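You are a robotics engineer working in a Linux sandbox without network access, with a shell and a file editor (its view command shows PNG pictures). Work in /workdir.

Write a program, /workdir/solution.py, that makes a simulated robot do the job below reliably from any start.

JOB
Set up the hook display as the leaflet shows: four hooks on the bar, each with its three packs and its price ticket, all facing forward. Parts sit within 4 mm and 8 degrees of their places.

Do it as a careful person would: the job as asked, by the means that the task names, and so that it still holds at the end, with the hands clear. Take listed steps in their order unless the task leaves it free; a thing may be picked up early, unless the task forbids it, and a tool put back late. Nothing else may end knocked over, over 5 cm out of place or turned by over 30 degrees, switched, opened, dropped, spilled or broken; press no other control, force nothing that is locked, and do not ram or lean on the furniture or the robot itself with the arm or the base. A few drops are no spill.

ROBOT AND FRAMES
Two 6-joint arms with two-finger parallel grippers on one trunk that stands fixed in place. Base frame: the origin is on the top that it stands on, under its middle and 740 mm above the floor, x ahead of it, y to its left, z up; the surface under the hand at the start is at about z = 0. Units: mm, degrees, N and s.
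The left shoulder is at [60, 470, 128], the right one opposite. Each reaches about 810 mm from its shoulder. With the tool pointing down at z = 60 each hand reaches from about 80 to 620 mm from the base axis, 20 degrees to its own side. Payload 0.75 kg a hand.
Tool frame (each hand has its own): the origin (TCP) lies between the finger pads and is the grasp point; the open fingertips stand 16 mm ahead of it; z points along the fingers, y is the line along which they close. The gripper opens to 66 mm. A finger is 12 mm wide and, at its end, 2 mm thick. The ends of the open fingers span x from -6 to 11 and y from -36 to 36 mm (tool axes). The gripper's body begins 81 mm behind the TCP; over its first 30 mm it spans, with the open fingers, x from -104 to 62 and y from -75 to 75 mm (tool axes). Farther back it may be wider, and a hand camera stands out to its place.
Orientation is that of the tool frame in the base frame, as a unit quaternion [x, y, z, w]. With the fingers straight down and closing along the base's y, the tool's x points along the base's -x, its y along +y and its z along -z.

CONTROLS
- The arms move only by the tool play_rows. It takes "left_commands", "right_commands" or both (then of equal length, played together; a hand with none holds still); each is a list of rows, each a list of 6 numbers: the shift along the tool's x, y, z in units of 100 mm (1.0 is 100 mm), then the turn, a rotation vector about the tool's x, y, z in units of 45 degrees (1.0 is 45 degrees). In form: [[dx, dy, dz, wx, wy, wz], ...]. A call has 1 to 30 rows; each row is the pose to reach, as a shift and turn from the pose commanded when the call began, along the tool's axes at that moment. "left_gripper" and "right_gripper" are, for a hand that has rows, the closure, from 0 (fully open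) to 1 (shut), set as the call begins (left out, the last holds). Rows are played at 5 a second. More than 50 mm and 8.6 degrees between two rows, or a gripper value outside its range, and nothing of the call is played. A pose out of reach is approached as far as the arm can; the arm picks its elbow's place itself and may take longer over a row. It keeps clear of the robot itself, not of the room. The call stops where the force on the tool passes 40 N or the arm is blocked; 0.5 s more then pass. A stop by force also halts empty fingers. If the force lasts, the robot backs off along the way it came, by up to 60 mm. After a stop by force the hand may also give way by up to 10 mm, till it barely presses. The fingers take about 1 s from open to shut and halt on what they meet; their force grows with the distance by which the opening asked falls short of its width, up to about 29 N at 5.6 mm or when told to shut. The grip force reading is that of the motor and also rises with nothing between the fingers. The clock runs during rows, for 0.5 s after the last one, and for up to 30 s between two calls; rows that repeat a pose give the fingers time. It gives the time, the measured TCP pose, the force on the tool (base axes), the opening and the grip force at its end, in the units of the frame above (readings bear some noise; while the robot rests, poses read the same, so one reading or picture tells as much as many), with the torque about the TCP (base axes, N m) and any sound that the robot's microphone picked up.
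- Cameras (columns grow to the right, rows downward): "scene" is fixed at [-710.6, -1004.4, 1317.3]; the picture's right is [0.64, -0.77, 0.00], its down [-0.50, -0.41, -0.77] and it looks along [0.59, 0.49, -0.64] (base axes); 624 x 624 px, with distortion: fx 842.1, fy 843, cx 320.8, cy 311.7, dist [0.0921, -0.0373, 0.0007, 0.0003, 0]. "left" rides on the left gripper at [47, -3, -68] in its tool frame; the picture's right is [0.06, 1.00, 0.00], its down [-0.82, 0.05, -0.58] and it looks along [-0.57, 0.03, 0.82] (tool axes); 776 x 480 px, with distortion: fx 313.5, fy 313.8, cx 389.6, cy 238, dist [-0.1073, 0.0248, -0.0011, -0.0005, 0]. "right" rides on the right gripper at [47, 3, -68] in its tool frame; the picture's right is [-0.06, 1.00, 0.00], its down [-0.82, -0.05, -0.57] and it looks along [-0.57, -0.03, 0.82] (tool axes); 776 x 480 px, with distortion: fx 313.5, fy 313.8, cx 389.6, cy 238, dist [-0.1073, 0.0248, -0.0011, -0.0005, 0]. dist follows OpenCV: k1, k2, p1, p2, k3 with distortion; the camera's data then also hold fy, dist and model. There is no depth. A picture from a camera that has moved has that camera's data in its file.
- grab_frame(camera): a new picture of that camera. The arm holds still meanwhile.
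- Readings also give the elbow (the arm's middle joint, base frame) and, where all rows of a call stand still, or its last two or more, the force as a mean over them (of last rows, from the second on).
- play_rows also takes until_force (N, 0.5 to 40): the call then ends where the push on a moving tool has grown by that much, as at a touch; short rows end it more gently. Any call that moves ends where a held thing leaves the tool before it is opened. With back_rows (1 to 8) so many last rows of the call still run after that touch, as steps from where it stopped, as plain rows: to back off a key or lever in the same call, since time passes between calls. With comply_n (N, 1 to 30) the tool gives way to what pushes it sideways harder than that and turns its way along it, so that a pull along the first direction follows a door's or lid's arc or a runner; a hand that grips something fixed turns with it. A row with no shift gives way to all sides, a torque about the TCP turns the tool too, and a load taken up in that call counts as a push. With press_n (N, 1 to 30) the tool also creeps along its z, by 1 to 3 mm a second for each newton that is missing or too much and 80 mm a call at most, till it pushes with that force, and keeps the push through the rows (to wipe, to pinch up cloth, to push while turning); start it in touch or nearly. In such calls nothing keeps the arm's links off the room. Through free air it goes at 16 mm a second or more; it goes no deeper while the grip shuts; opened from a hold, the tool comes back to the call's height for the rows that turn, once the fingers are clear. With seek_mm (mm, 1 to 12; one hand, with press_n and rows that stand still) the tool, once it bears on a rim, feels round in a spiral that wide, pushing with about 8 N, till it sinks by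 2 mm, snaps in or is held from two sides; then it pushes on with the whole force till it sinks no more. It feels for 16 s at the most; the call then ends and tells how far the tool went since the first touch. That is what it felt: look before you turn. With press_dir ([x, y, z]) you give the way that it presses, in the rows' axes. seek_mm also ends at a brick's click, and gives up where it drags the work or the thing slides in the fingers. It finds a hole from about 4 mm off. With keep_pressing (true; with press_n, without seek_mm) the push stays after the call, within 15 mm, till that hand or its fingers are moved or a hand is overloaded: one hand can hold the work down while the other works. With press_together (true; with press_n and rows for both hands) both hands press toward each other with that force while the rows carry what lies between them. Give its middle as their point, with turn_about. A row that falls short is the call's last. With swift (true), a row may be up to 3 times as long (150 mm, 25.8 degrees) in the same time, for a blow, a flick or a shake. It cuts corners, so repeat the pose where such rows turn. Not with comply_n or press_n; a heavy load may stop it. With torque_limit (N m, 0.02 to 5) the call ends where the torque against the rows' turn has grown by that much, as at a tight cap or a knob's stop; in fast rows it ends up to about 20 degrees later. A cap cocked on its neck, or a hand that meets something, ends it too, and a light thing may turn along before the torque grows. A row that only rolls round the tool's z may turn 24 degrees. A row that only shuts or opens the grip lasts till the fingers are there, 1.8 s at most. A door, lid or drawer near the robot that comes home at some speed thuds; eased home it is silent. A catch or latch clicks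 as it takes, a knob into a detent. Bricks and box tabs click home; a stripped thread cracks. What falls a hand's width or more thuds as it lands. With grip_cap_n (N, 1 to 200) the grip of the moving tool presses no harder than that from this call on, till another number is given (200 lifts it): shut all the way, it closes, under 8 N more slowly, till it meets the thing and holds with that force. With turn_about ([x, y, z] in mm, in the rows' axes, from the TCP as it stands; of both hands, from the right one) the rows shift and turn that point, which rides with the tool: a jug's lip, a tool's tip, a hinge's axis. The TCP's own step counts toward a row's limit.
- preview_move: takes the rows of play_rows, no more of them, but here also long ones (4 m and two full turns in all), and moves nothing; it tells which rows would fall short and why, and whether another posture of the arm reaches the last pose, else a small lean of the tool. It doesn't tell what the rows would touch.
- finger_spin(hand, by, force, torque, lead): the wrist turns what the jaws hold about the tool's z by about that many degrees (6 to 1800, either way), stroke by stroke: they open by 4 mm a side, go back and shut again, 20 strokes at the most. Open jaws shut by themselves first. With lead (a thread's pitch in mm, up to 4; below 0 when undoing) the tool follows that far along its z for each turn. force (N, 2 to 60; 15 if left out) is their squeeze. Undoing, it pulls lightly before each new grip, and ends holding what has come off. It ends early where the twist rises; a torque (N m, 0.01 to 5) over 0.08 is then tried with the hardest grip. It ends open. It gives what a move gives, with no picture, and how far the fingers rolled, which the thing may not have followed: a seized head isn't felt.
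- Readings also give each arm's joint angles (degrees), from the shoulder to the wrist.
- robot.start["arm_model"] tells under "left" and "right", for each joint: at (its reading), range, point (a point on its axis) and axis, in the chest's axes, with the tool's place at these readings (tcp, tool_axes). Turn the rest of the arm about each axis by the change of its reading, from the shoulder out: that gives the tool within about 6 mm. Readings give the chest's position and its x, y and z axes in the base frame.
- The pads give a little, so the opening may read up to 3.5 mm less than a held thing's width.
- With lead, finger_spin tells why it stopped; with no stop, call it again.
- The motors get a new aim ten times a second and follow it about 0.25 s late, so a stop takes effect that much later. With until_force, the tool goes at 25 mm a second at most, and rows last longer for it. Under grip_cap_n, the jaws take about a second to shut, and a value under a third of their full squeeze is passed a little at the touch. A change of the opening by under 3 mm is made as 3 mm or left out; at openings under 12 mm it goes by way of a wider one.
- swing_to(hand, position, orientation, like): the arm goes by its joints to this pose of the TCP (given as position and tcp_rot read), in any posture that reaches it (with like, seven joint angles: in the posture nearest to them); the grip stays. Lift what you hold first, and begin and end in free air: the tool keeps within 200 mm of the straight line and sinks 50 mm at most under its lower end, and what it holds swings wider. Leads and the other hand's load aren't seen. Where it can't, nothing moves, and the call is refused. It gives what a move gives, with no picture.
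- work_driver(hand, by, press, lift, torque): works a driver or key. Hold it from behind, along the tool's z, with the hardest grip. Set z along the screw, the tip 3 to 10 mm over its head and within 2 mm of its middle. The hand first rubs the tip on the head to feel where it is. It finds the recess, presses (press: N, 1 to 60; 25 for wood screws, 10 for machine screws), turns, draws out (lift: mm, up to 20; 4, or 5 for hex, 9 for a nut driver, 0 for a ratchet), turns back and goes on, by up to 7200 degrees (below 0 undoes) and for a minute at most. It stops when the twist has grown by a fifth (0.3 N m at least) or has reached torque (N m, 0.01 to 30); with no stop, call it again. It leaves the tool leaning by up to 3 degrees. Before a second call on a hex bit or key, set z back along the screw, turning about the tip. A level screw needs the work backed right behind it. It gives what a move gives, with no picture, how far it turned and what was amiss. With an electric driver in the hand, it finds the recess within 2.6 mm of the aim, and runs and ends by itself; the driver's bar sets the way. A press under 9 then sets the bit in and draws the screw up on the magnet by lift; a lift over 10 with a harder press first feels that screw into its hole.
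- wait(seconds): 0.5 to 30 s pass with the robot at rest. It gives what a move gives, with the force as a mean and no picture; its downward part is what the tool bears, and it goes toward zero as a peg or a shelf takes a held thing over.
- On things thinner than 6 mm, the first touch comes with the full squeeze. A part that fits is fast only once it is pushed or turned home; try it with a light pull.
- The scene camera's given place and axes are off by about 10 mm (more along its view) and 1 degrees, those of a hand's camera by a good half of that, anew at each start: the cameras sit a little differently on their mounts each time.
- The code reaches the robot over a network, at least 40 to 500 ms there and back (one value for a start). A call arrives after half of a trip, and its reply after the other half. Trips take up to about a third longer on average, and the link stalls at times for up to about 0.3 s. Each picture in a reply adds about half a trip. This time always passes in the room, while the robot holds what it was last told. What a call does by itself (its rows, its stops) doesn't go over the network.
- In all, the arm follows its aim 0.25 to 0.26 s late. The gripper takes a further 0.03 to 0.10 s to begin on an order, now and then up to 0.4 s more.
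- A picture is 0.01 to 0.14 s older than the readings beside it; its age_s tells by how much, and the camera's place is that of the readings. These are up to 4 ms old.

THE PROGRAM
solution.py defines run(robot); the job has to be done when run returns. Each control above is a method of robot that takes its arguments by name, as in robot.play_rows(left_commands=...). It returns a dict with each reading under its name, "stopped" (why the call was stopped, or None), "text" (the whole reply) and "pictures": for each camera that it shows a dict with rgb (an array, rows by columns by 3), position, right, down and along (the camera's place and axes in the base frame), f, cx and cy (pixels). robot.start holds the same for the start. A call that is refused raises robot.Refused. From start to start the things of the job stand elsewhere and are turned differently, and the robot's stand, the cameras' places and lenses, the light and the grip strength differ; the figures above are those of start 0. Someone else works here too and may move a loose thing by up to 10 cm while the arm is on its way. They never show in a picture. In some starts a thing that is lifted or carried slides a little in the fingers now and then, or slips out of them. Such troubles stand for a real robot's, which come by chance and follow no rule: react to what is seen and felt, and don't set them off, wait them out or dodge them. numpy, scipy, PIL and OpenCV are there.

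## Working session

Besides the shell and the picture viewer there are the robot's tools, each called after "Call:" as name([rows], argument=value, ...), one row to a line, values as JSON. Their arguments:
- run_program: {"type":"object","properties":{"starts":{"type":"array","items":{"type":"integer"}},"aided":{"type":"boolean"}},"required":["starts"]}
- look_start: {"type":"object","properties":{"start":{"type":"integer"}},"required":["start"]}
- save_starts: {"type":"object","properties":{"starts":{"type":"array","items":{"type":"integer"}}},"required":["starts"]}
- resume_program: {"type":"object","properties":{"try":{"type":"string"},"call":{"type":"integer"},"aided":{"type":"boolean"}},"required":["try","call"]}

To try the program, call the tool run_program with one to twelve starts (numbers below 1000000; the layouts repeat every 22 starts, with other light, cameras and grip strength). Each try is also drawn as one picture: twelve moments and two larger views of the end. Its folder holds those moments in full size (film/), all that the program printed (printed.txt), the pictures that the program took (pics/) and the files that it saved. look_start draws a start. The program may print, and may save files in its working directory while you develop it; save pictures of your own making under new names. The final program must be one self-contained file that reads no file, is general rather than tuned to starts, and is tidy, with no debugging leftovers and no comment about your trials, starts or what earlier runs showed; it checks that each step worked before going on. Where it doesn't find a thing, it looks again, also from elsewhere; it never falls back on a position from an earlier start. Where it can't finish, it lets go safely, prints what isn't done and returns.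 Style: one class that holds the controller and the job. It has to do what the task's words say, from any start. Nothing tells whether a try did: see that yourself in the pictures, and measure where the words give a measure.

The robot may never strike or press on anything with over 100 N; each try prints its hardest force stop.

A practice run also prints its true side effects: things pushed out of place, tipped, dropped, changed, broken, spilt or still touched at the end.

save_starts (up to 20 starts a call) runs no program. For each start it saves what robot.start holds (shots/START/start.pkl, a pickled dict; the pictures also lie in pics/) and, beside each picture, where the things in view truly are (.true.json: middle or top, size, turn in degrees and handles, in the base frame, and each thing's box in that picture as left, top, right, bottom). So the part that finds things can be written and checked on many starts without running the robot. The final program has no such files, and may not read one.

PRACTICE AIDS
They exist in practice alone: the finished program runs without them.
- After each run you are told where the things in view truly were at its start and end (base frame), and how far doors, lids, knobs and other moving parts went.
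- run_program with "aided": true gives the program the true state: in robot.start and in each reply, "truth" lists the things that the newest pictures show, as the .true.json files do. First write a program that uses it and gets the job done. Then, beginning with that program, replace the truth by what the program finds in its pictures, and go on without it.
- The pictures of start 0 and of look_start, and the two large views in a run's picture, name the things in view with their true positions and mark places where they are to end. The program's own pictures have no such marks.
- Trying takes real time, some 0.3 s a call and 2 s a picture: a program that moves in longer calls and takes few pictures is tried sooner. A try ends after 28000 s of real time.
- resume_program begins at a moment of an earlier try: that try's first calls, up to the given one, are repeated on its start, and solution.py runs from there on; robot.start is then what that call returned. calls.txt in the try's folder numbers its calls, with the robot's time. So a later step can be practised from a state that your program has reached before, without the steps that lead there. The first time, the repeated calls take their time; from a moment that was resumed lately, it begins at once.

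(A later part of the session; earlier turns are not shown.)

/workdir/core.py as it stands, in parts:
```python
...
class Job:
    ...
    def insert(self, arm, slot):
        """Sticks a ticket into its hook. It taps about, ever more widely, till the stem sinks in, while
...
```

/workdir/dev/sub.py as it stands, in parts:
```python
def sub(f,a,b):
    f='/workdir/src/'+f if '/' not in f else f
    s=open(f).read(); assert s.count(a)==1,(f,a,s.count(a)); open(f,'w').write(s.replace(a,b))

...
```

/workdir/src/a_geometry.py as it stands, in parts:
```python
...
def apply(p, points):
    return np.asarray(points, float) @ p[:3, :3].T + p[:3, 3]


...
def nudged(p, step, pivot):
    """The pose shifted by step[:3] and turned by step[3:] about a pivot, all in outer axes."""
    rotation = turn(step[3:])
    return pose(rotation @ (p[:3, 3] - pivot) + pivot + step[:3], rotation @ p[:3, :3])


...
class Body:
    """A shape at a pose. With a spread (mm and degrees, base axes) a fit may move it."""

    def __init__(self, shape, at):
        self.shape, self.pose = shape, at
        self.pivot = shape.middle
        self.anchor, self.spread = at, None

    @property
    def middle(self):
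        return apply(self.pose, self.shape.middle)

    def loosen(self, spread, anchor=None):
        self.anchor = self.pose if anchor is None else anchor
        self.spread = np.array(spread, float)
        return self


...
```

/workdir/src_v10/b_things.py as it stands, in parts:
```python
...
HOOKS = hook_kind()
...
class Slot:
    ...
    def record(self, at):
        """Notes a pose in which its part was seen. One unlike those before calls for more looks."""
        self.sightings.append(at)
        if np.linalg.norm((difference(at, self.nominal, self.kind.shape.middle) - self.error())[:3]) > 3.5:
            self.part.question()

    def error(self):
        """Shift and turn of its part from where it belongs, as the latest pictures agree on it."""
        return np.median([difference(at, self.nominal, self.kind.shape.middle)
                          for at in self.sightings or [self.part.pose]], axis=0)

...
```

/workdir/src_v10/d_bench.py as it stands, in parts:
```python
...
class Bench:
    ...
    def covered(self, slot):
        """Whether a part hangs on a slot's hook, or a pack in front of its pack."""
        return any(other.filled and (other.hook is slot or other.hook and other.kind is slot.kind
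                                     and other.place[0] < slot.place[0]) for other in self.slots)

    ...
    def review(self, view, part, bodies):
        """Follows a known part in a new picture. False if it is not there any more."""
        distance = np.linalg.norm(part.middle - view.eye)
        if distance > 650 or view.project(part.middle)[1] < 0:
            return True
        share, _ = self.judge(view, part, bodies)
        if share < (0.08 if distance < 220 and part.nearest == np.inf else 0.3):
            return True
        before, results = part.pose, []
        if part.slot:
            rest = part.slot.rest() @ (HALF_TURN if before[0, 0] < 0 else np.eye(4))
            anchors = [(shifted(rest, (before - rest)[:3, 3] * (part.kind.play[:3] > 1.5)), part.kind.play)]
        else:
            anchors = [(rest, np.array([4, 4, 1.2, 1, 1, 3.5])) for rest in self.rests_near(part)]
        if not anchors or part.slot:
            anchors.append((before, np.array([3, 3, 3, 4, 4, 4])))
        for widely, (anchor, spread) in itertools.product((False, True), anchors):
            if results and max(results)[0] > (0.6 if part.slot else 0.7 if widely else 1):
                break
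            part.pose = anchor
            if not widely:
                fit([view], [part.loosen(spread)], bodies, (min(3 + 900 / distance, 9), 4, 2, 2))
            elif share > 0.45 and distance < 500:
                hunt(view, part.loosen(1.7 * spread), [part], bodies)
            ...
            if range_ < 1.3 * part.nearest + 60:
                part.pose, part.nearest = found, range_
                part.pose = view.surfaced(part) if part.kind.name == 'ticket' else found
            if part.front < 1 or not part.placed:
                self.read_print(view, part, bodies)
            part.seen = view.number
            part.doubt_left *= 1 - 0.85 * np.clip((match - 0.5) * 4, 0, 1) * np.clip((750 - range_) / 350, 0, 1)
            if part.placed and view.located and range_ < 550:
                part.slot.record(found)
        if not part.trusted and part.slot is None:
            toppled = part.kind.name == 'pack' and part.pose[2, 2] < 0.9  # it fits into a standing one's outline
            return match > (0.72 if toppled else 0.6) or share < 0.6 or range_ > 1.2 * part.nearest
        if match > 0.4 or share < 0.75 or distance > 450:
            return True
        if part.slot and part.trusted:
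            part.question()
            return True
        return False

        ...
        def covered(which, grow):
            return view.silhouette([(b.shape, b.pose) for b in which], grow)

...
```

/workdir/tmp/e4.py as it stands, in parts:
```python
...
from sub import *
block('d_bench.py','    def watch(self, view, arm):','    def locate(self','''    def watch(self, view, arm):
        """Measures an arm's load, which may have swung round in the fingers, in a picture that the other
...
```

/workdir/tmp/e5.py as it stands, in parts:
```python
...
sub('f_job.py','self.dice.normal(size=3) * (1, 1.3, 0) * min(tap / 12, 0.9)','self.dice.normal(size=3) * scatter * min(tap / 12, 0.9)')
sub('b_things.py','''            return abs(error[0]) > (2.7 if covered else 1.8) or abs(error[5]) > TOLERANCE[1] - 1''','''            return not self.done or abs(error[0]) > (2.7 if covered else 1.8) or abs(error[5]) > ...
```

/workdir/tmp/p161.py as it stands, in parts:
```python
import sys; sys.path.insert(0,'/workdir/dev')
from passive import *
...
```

```bash
cd /workdir && cat > tmp/e7.py <<'E'
import sys; sys.path.insert(0,'/workdir/dev')
from sub import *
sub('d_bench.py','''        before, results = part.pose, []
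        if part.slot:''','''        before, results = part.pose, []
        laden = part.kind is HOOKS and part.placed and self.covered(part.slot)  # so it can only be on the bar
        if part.slot:''')
sub('d_bench.py','''        if not anchors or part.slot:
''','''        if not anchors or part.slot and not laden:
''')
sub('d_bench.py','''                part.slot.record(found)
''','''                part.slot.record(found)
                part.pose = part.slot.consensus() if laden else part.pose
        if laden:
            return True
''')
sub('b_things.py','''    @property
    def done(self):''','''    def consensus(self):
        """The pose on which those pictures agree."""
        return nudged(self.nominal, self.error(), apply(self.nominal, self.kind.shape.middle))

    @property
    def done(self):''')
E
python tmp/e7.py; dev/build.sh; sed -n '/^def difference/,/^def between/p;/^def nudged/,/^$/p' src/a_geometry.py; ls -t tmp/tk*.txt | head -3; time dev/tk.sh 20
```

```text
def nudged(p, step, pivot):
    """The pose shifted by step[:3] and turned by step[3:] about a pivot, all in outer axes."""
    rotation = turn(step[3:])
    return pose(rotation @ (p[:3, 3] - pivot) + pivot + step[:3], rotation @ p[:3, :3])

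def difference(a, b, point=(0, 0, 0)):
    """Shift of a point that rides on the pose, and turn, that lead from b to a."""
    return np.r_[apply(a, point) - apply(b, point), turn_of(a[:3, :3] @ b[:3, :3].T)]


def leverage(away):
    """How such a step moves what lies some way from its pivot."""
    return np.block([[np.eye(3), np.radians(np.cross(np.eye(3), away)).T], [np.zeros((3, 3)), np.eye(3)]])


def between(a, b, share):
tmp/tk1.txt
tmp/tk0.txt
90 taps [ 0 61 14  8  2  3  0  0  0  1  0  1]
mean [-0.16  0.03  1.53 -0.1   0.18  1.42 -1.82  0.08  0.16]
std  [ 0.45  0.97  6.43  0.45  0.87  6.35 18.72  0.81  0.88]
unlocated 4 unseen 0
040_start117 r y 1 111111 0.3 1.0 0.3 0.1 3.1 -0.6 3.9 0.8 0.9
041_start201 r g 1 111111 0.5 2.5 -1.6 0.7 0.1 0.8 -0.3 -0.7 0.0
041_start216 l g 1 111111 -2.6 -1.4 61.6 -2.5 -2.8 61.2 -178.1 1.0 -6.3
real	3m27.165s
user	6m37.949s
sys	0m1.780s
```

```bash
cd /workdir && sed -n 80,116p runs/052_start163/calls.txt | awk '{printf "%s:%s:%s ", $1,$2,substr($4,1,1)}'; echo; python - <<'E'
import cv2,numpy as np
ims=[np.clip(255*(cv2.imread(f'/workdir/runs/052_start163/pics/{n}_right.png')/255.)**.6,0,255).astype(np.uint8) for n in ('105','112','121','133')]
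cv2.imwrite('/workdir/tmp/m.jpg',np.vstack([np.hstack(ims[:2]),np.hstack(ims[2:])]))
E
for r in 041_start207 038_start119 035_start97 035_start75 032_start53; do echo == $r; grep -n -A14 "MOVE right hook \[ *[45][0-9][0-9]\.[0-9]* *-[6-9]" runs/$r/log.txt | grep -v "^[0-9]*-  *[+-]" | cut -c1-200 | head -36; done
```

```text
80:224.8:g 81:226.9:p 82:232.7:p 83:233.7:p 84:233.8:g 85:265.1:p 86:270.0:p 87:270.1:g 88:271.9:p 89:275.0:p 90:275.1:g 91:277.1:p 92:277.9:p 93:278.8:p 94:279.6:p 95:280.8:p 96:282.0:p 97:283.6:p 98:283.7:g 99:293.5:p 100:295.9:p 101:296.0:g 102:301.4:p 103:304.4:p 104:304.4:g 105:307.1:p 106:312.2:p 107:313.2:p 108:313.3:g 109:316.1:p 110:317.0:p 111:317.8:p 112:318.6:p 113:319.4:p 114:321.0:p 115:321.1:g 116:355.5:p 
== 041_start207
52:[72 t249 r686 c115] MOVE right hook [506.9 -82.7  23.3] -> [ 152.9 -224.3   30. ] cost 8.4 approach [ 0.  -0.2 -1. ] closing [ 0.7 -0.7  0.1] plan 4.5s
53-[76 t267 r702 c116] look right 0.5s loc=1 [-1.3 -0.2 -2.9  0.2  0.4 -0.2] unseen=28
54-[80 t278 r712 c116] look right 0.1s loc=0  unseen=28
55-[82 t281 r716 c117] look right 0.1s loc=0  unseen=28
56-[85 t290 r725 c118] look right 0.2s loc=1 [ 2.2 -0.5  0.  -0.  -0.1  0.1] unseen=28
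57-[85 t290 r726 c118] SETBACK a hook does not show clearly
58-[85 t290 r726 c118] Setback: a hook does not show clearly.
59-[88 t300 r738 c122] look right 3.9s loc=1 [ 1.7  0.3 -0.1  0.1  0.2  0.1] unseen=55
61-[90 t309 r746 c123] look right 0.6s loc=1 [ 0.1  1.   0.3 -0.  -0.1  0. ] unseen=28
62:[90 t309 r843 c153] MOVE right hook [507.4 -83.2  22.8] -> [ 179.1 -239.3   30. ] cost 7.8 approach [-0.  -0.2 -1. ] closing [ 0.6 -0.8  0.1] plan 30.0s
63-[95 t352 r873 c154] look right 0.6s loc=1 [-1.3  0.1 -0.1 -0.2 -0.1  0.2] unseen=28
64-[99 t362 r882 c155] look right 0.1s loc=0  unseen=28
65-[101 t366 r886 c156] look right 0.1s loc=0  unseen=28
66-[102 t369 r888 c156]   settle(1.6) [ 0.7 -0.4 -0.7 -0.2 -0.2 -0. ] -> [ 0.7 -0.4 -0.7 -0.2 -0.2 -0. ] in 0 F=[ 0.  -0.5  0.3]
67-[105 t373 r894 c156] look right 0.5s loc=0  unseen=28 inhand=[  6.4  -2.5  18.6  -6.8 -26.4  26.4] w=3.7
68-[105 t373 r894 c156]   took hook w 3.7
69-[109 t390 r918 c160] look right 1.9s loc=0  unseen=28 inhand=[ 0.2  0.6  0.5  2.9  0.5 -5.3] w=3.4
70-[110 t394 r922 c160]   carry to [ 179.1 -239.3   70. ] miss [ 1.4 -0.7  0.7] F=[ 1.1 -2.6 -1.2]
71-[111 t394 r926 c162] look right 1.7s loc=0  unseen=28 inhand=[-0.4  0.3 -0.3  1.5 -3.9 -1.6] w=3.4
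72-[112 t398 r929 c162]   carry to [ 179.1 -239.3   70. ] miss [ 1.3 -1.   1.3] F=[0.4 1.2 0.4]
73-[113 t398 r939 c164] look right 2.0s loc=0  unseen=28 inhand=[-0.4  0.3 -0.7  0.9 -2.8 -1. ] w=3.4
74-[114 t403 r942 c164]   carry to [ 179.1 -239.3   70. ] miss [ 0.1 -0.7  0.3] F=[0.  1.2 1.2]
75-[115 t403 r955 c166] look right 2.1s loc=0  unseen=28 inhand=[-0.3  0.3 -0.5  0.3 -0.4 -1. ] w=3.4
76-[116 t408 r959 c166]   settle(2.5) [ 0.5 -1.4 -0.4 -0.2 -0.1 -0.1] -> [ 0.5 -1.4 -0.4 -0.2 -0.1 -0.1] in 0 F=[-0.5  0.7  2. ]
== 038_start119
50:[72 t235 r667 c107] MOVE right hook [508.9 -80.2  23. ] -> [ 256.7 -126.6   30. ] cost 8.3 approach [ 0.  -0.2 -1. ] closing [ 0.6 -0.7  0.2] plan 4.1s
51-[76 t252 r682 c108] look right 0.3s loc=1 [-1.3  1.5 -0.1  0.  -0.2  0.2] unseen=28
52-[79 t259 r692 c109] look right 0.1s loc=0  unseen=28
53-[81 t264 r700 c111] look right 0.1s loc=0  unseen=28
54-[83 t268 r708 c112] look right 0.1s loc=0  unseen=28
55-[83 t268 r710 c113] SETBACK a hook does not show clearly
56-[83 t268 r710 c113] Setback: a hook does not show clearly.
57-[85 t274 r728 c117] look right 3.8s loc=1 [-0.3  0.5 -0.1  0.  -0.3  0. ] unseen=71
59-[87 t281 r745 c121] look right 3.4s loc=1 [-0.4 -1.8  1.1  0.   0.   0.1] unseen=47
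60-[89 t289 r754 c122] look right 0.5s loc=1 [1.8 0.7 0.8 0.  0.3 0.1] unseen=28
61:[89 t289 r789 c142] MOVE right hook [506.4 -82.4  23.1] -> [ 181.3 -123.    30. ] cost 7.9 approach [ 0.  -0.2 -1. ] closing [ 0.7 -0.7  0.1] plan 20.3s
62-[92 t316 r807 c143] look right 0.3s loc=1 [-0.  -0.4  0.1 -0.1  0.   0.1] unseen=28
63-[96 t326 r817 c144] look right 0.1s loc=0  unseen=28
64-[96 t326 r818 c144] SETBACK the hand no longer fits at a hook
65-[96 t326 r818 c144] Setback: the hand no longer fits at a hook.
66:[96 t326 r1024 c260] MOVE right hook [507.4 -84.9  16.3] -> [ 230.1 -127.9   31.2] cost 13.4 approach [-0.1 -0.1 -1. ] closing [ 0.5 -0.9  0.1] plan 116.0s
67-[100 t366 r1055 c262] look right 0.5s loc=1 [ 1.   0.1  0.5  0.1 -0.   0.1] unseen=28
68-[104 t376 r1070 c264] look right 0.2s loc=1 [ 0.3  1.4  0.6  0.  -0.2  0. ] unseen=28
69-[105 t379 r1072 c264]   settle(1.6) [ 0.3  1.4 -0.1  0.   0.   0.1] -> [ 0.3  1.4 -0.1  0.   0.   0.1] in 0 F=[-1.9 -1.9  0.3]
70-[108 t382 r1080 c265] look right 0.8s loc=1 [ 0.6  0.5  0.3 -0.  -0.1 -0. ] unseen=28 inhand=[ -2.4   3.1   1.1   3.6  -6.1 -27.9] w=3.6
71-[108 t382 r1081 c265]   took hook w 3.6
72-[112 t397 r1101 c266] look right 0.7s loc=0  unseen=28 inhand=[-0.1  0.1 -0.2  0.2  0.9 -0. ] w=3.6
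73-[113 t400 r1104 c266]   settle(2.5) [ 1.1 -1.  -1.4 -0.5 -0.   0.3] -> [ 1.1 -1.  -1.4 -0.5 -0.   0.3] in 0 F=[0.1 0.7 3.8]
74-[113 t400 r1104 c266]   carry to [ 230.1 -127.9   37.2] miss [ 1.1 -1.  -1.4] F=[0.1 0.7 3.8]
75-[114 t402 r1106 c266]   lower to [ 230.1 -127.9   29.7] +0 miss [ 0.5 -2.4 -2.1] F=[-2.  -1.   5.3]
76-[117 t405 r1111 c267] look right 0.2s loc=0  unseen=28
77-[117 t405 r1111 c267]   PUT hook [ 180.8 -127.7   16.7] err [-0.5  2.3  0.   0.   0.   0. ] seen False | true display hook [183.0, -134.0, 15.0] yaw -3.0 tilt 90
78-[117 t405 r1113 c267] MOVE left hook [427.1 509.1  22.9] -> hook 1 cost 2.9 approach [ 0.2  0.  -1. ] closing [-0. -1. -0.] plan 0.5s
79-[122 t418 r1124 c268] look left 0.3s loc=1 [ 1.5 -0.3  0.2  0.3  0.4 -0.1] unseen=28
80-[125 t422 r1130 c268] look left 0.3s loc=1 [-0.9 -0.7  0.2  0.   0.   0.1] unseen=28
== 035_start97
54:[83 t254 r357 c109] MOVE right hook [507.8 -82.8  22.9] -> [ 256.8 -210.6   30. ] cost 9.3 approach [ 0.  -0.2 -1. ] closing [ 0.6 -0.8  0.1] plan 3.2s
55-[87 t266 r367 c110] look right 0.4s loc=1 [-0.4  0.2 -0.5 -0.  -0.   0.1] unseen=28
56-[91 t276 r376 c111] look right 0.1s loc=0  unseen=28
57-[91 t276 r377 c112] SETBACK the hand no longer fits at a hook
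58-[91 t276 r377 c112] Setback: the hand no longer fits at a hook.
59:[91 t276 r430 c153] MOVE right hook [507.3 -83.7  16.7] -> [ 144.7 -174.4   31.2] cost 10.6 approach [ 0.5 -0.2 -0.9] closing [0.5 0.9 0.1] plan 41.1s
60-[95 t316 r456 c154] look right 0.3s loc=1 [ 0.2  0.3 -0.3 -0.  -0.1  0.1] unseen=28
61-[99 t326 r466 c155] look right 0.2s loc=1 [ 0.4 -0.  -1.  -0.  -0.2  0.1] unseen=28
62-[103 t332 r471 c156]   settle(1.6) [-7.2  5.6 -3.1 -0.1  0.1  1.2] -> [-5.7  5.4  2.2 -0.4 -0.1  1.1] in 3
63-[106 t335 r474 c156] look right 0.2s loc=1 [-0.2  0.5 -0.3  0.1 -0.  -0. ] unseen=28
64-[106 t335 r474 c156] SETBACK the fingers missed a hook
65-[106 t335 r474 c156] Setback: the fingers missed a hook.
66:[106 t335 r499 c180] MOVE right hook [508.  -81.3  22.1] -> [ 128.6 -136.5   30. ] cost 11.8 approach [-0.  -0.2 -1. ] closing [ 0.6 -0.8  0.1] plan 24.3s
67-[109 t366 r519 c182] look right 0.3s loc=1 [-0.2 -0.6  1.1 -0.1  0.1 -0. ] unseen=28
68-[113 t376 r527 c183] look right 0.1s loc=0  unseen=28
69-[115 t380 r529 c183]   settle(1.6) [ 0.   1.   1.7  0.1 -0.3 -0.1] -> [ 0.4 -0.5  0.5 -0.2 -0.4 -0.1] in 1
70-[118 t382 r535 c184] look right 1.1s loc=0  unseen=28 inhand=[ -1.2  -4.   32.7  -3.8 -19.1  20.6] w=3.6
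71-[118 t382 r535 c184]   took hook w 3.6
72-[122 t399 r556 c186] look right 0.5s loc=0  unseen=28 inhand=[-1.   0.4 -1.8 -1.   0.1 -1.5] w=3.6
73-[123 t402 r559 c186]   settle(2.5) [-0.3  0.2  0.2  0.1 -0.  -0.2] -> [-0.3  0.2  0.2  0.1 -0.  -0.2] in 0
74-[123 t402 r559 c186]   carry to [ 128.6 -136.5   36. ] miss [-0.3  0.2  0.2] F=[-0.1 -0.2  1.6]
75-[124 t404 r561 c186]   lower to [ 128.6 -136.5   28.5] +0 miss [-0.2  0.4  0.5] F=[0.4 0.7 0.7]
76-[127 t407 r564 c186] look right 0.1s loc=0  unseen=28
77-[127 t407 r564 c186]   PUT hook [  81.8 -155.4   23. ] err [ 0.2 -0.5  0.   0.   0.   0. ] seen False | true display hook [55.0, -84.0, 15.0] yaw 35.0 tilt 90
78-[127 t407 r564 c186] MOVE left hook [427.4 508.6  23. ] -> hook 1 cost 2.9 approach [ 0.2  0.  -1. ] closing [-0. -1. -0.] plan 0.3s
79-[131 t418 r573 c187] look left 0.3s loc=1 [ 1.8 -2.   1.2  0.3  0.2 -0.1] unseen=28
80-[134 t422 r577 c187] look left 0.3s loc=1 [-0.6 -0.4 -0.6 -0.1  0.   0.2] unseen=28
== 035_start75
53:[76 t237 r344 c109] MOVE right hook [508.  -83.1  22.9] -> [ 256.  -137.3   30. ] cost 7.9 approach [ 0.  -0.2 -1. ] closing [ 0.7 -0.7  0.2] plan 3.1s
54-[80 t252 r355 c110] look right 0.4s loc=1 [-0.2 -0.4  1.  -0.1  0.3  0.1] unseen=28
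55-[83 t259 r362 c111] look right 0.1s loc=0  unseen=28
56-[83 t259 r362 c112] SETBACK the hand no longer fits at a hook
57-[83 t259 r362 c112] Setback: the hand no longer fits at a hook.
58:[83 t259 r465 c196] MOVE right hook [505.8 -83.5  16.8] -> [ 254.  -122.    31.2] cost 12.3 approach [-0.1 -0.1 -1. ] closing [ 0.4 -0.9  0.1] plan 84.0s
59-[86 t296 r489 c197] look right 0.5s loc=1 [ 1.5 -0.8 -0.3  0.2  0.2  0.3] unseen=28
60-[89 t303 r495 c198] look right 0.2s loc=1 [-0.2  1.6  0.3 -0.2 -0.2  0.1] unseen=28
61-[91 t308 r500 c199] look right 0.2s loc=1 [-0.1  0.3  0.5 -0.  -0.1  0. ] unseen=28
62-[94 t312 r504 c200]   settle(1.6) [ 1.6 -0.3 -1.6 -0.   0.1 -0.1] -> [ 0.1  0.1 -0.8 -0.1  0.7  0.1] in 2
63-[98 t316 r509 c200] look right 0.5s loc=1 [ 0.1  0.7 -0.1  0.  -0.   0. ] unseen=28 inhand=[ 1.2 -0.6  1.6  1.1 -5.5  2.6] w=3.6
64-[98 t316 r509 c200]   took hook w 3.6
65-[102 t330 r525 c202] look right 0.5s loc=0  unseen=28 inhand=[ 0.4 -0.3 -0.2  0.2 -1.5  0.3] w=3.6
66-[103 t332 r527 c202]   settle(2.5) [ 0.9  0.5 -0.3 -0.3 -0.1  0.1] -> [ 0.9  0.5 -0.3 -0.3 -0.1  0.1] in 0
67-[103 t332 r527 c202]   carry to [ 254.  -122.    37.2] miss [ 0.9  0.5 -0.3] F=[ 1.6 -0.3  2.2]
68-[104 t334 r528 c202]   lower to [ 254.  -122.    29.7] +0 miss [1.9 0.9 0.6] F=[-0.1 -1.3  2.9]
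69-[107 t337 r531 c202] look right 0.2s loc=0  unseen=28
70-[107 t337 r531 c202]   PUT hook [ 204.1 -131.7   23.6] err [-1.8 -1.   6.9 -1.5  8.7  2. ] seen True | true display hook [186.0, -127.0, 16.0] yaw -77.0 tilt 9
71-[107 t337 r532 c202] MOVE left hook [426.6 504.1  21.6] -> hook 1 cost 2.9 approach [ 0.2  0.  -1. ] closing [-0. -1. -0.] plan 0.4s
72-[112 t348 r541 c203] look left 0.2s loc=1 [ 0.6 -0.7 -0.4  0.1  0.3 -0.1] unseen=28
== 032_start53
```

View /workdir/tmp/m.jpg

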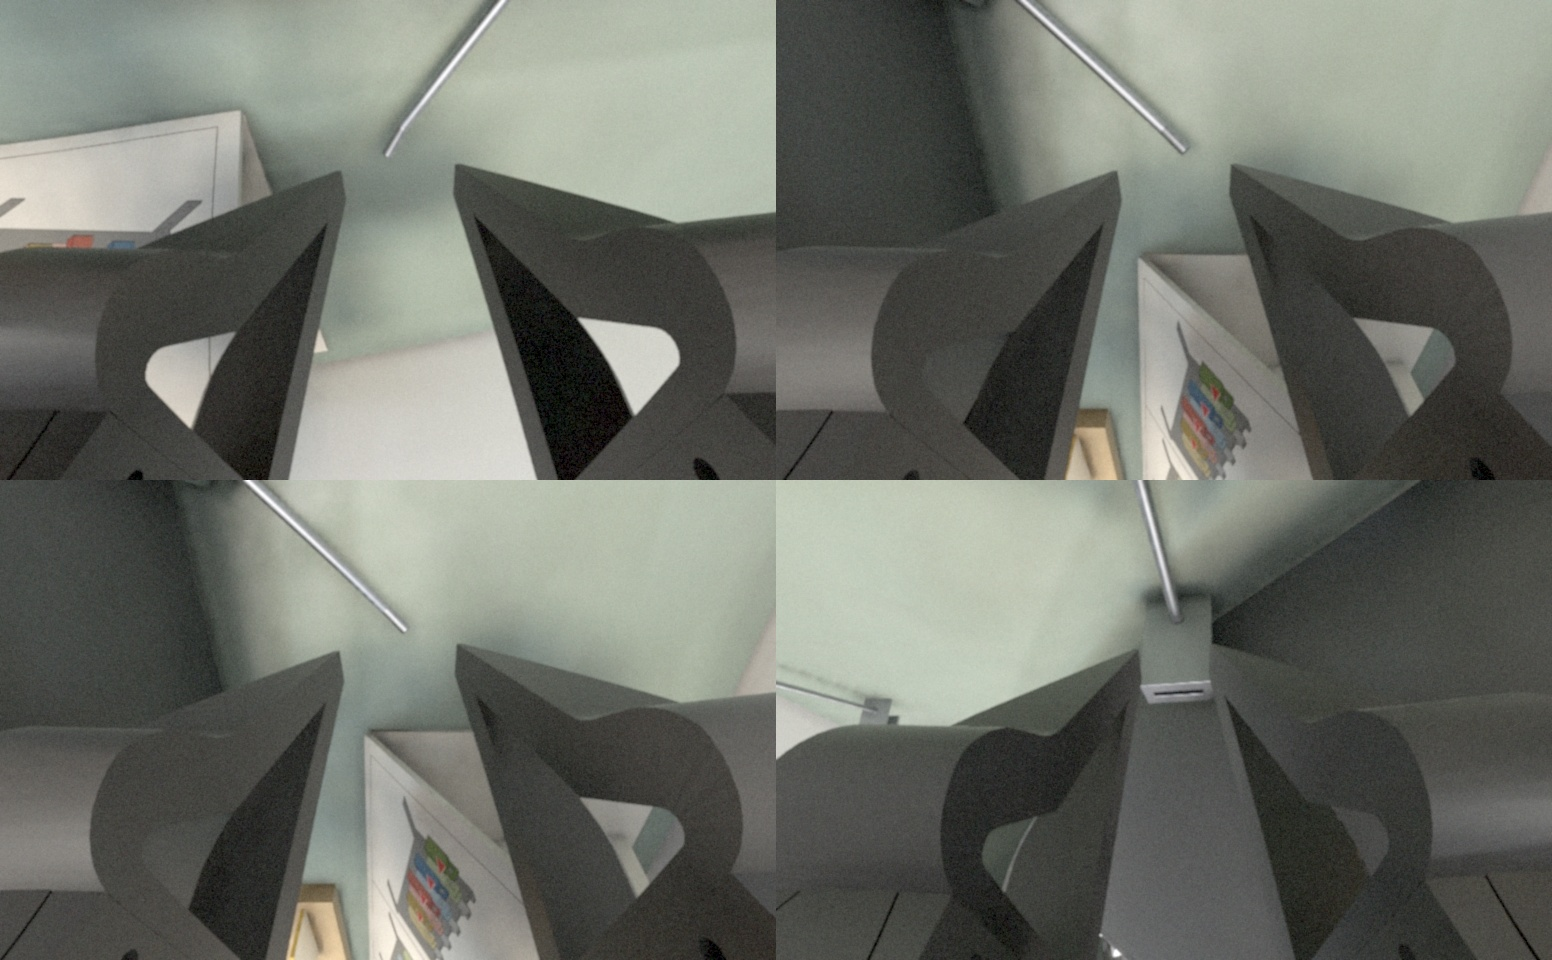

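```bash
cd /workdir; ls -d runs/*start{3,25,47,69,91,113,135,201,19,41,63,85,107,129,217} 2>/dev/null; grep -l "held fast" runs/*/log.txt runs/*/printed.txt
```

```text
runs/011_start19
runs/013_start25
runs/024_start3
runs/026_start19
runs/026_start3
runs/027_start19
runs/028_start3
runs/029_start3
runs/030_start3
runs/034_start85
runs/038_start113
runs/041_start201
runs/041_start217
runs/042_start135
runs/048_start19
```

```bash
cd /workdir; ls; wc -l src/*.py; diff -r src src_v10; cmp solution.py old/solution_v10.py && echo same
```

```text
__pycache__
core.py
crop.py
dev
old
pics
runs
shots
solution.py
src
src_v1
src_v10
src_v2
src_v3
src_v4
src_v5
src_v6
src_v7
src_v8
src_v9
start0
tmp
   279 src/a_geometry.py
   188 src/b_arm.py
   414 src/b_things.py
   394 src/c_vision.py
   463 src/d_bench.py
   245 src/e_plan.py
   958 src/f_job.py
  2941 total
diff -r src/b_things.py src_v10/b_things.py
389,392d388
<     def consensus(self):
<         """The pose on which those pictures agree."""
<         return nudged(self.nominal, self.error(), apply(self.nominal, self.kind.shape.middle))
< 
diff -r src/d_bench.py src_v10/d_bench.py
260d259
<         laden = part.kind is HOOKS and part.placed and self.covered(part.slot)  # so it can only be on the bar
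266c265
<         if not anchors or part.slot and not laden:
---
>         if not anchors or part.slot:
293,295d291
<                 part.pose = part.slot.consensus() if laden else part.pose
<         if laden:
<             return True
same
```

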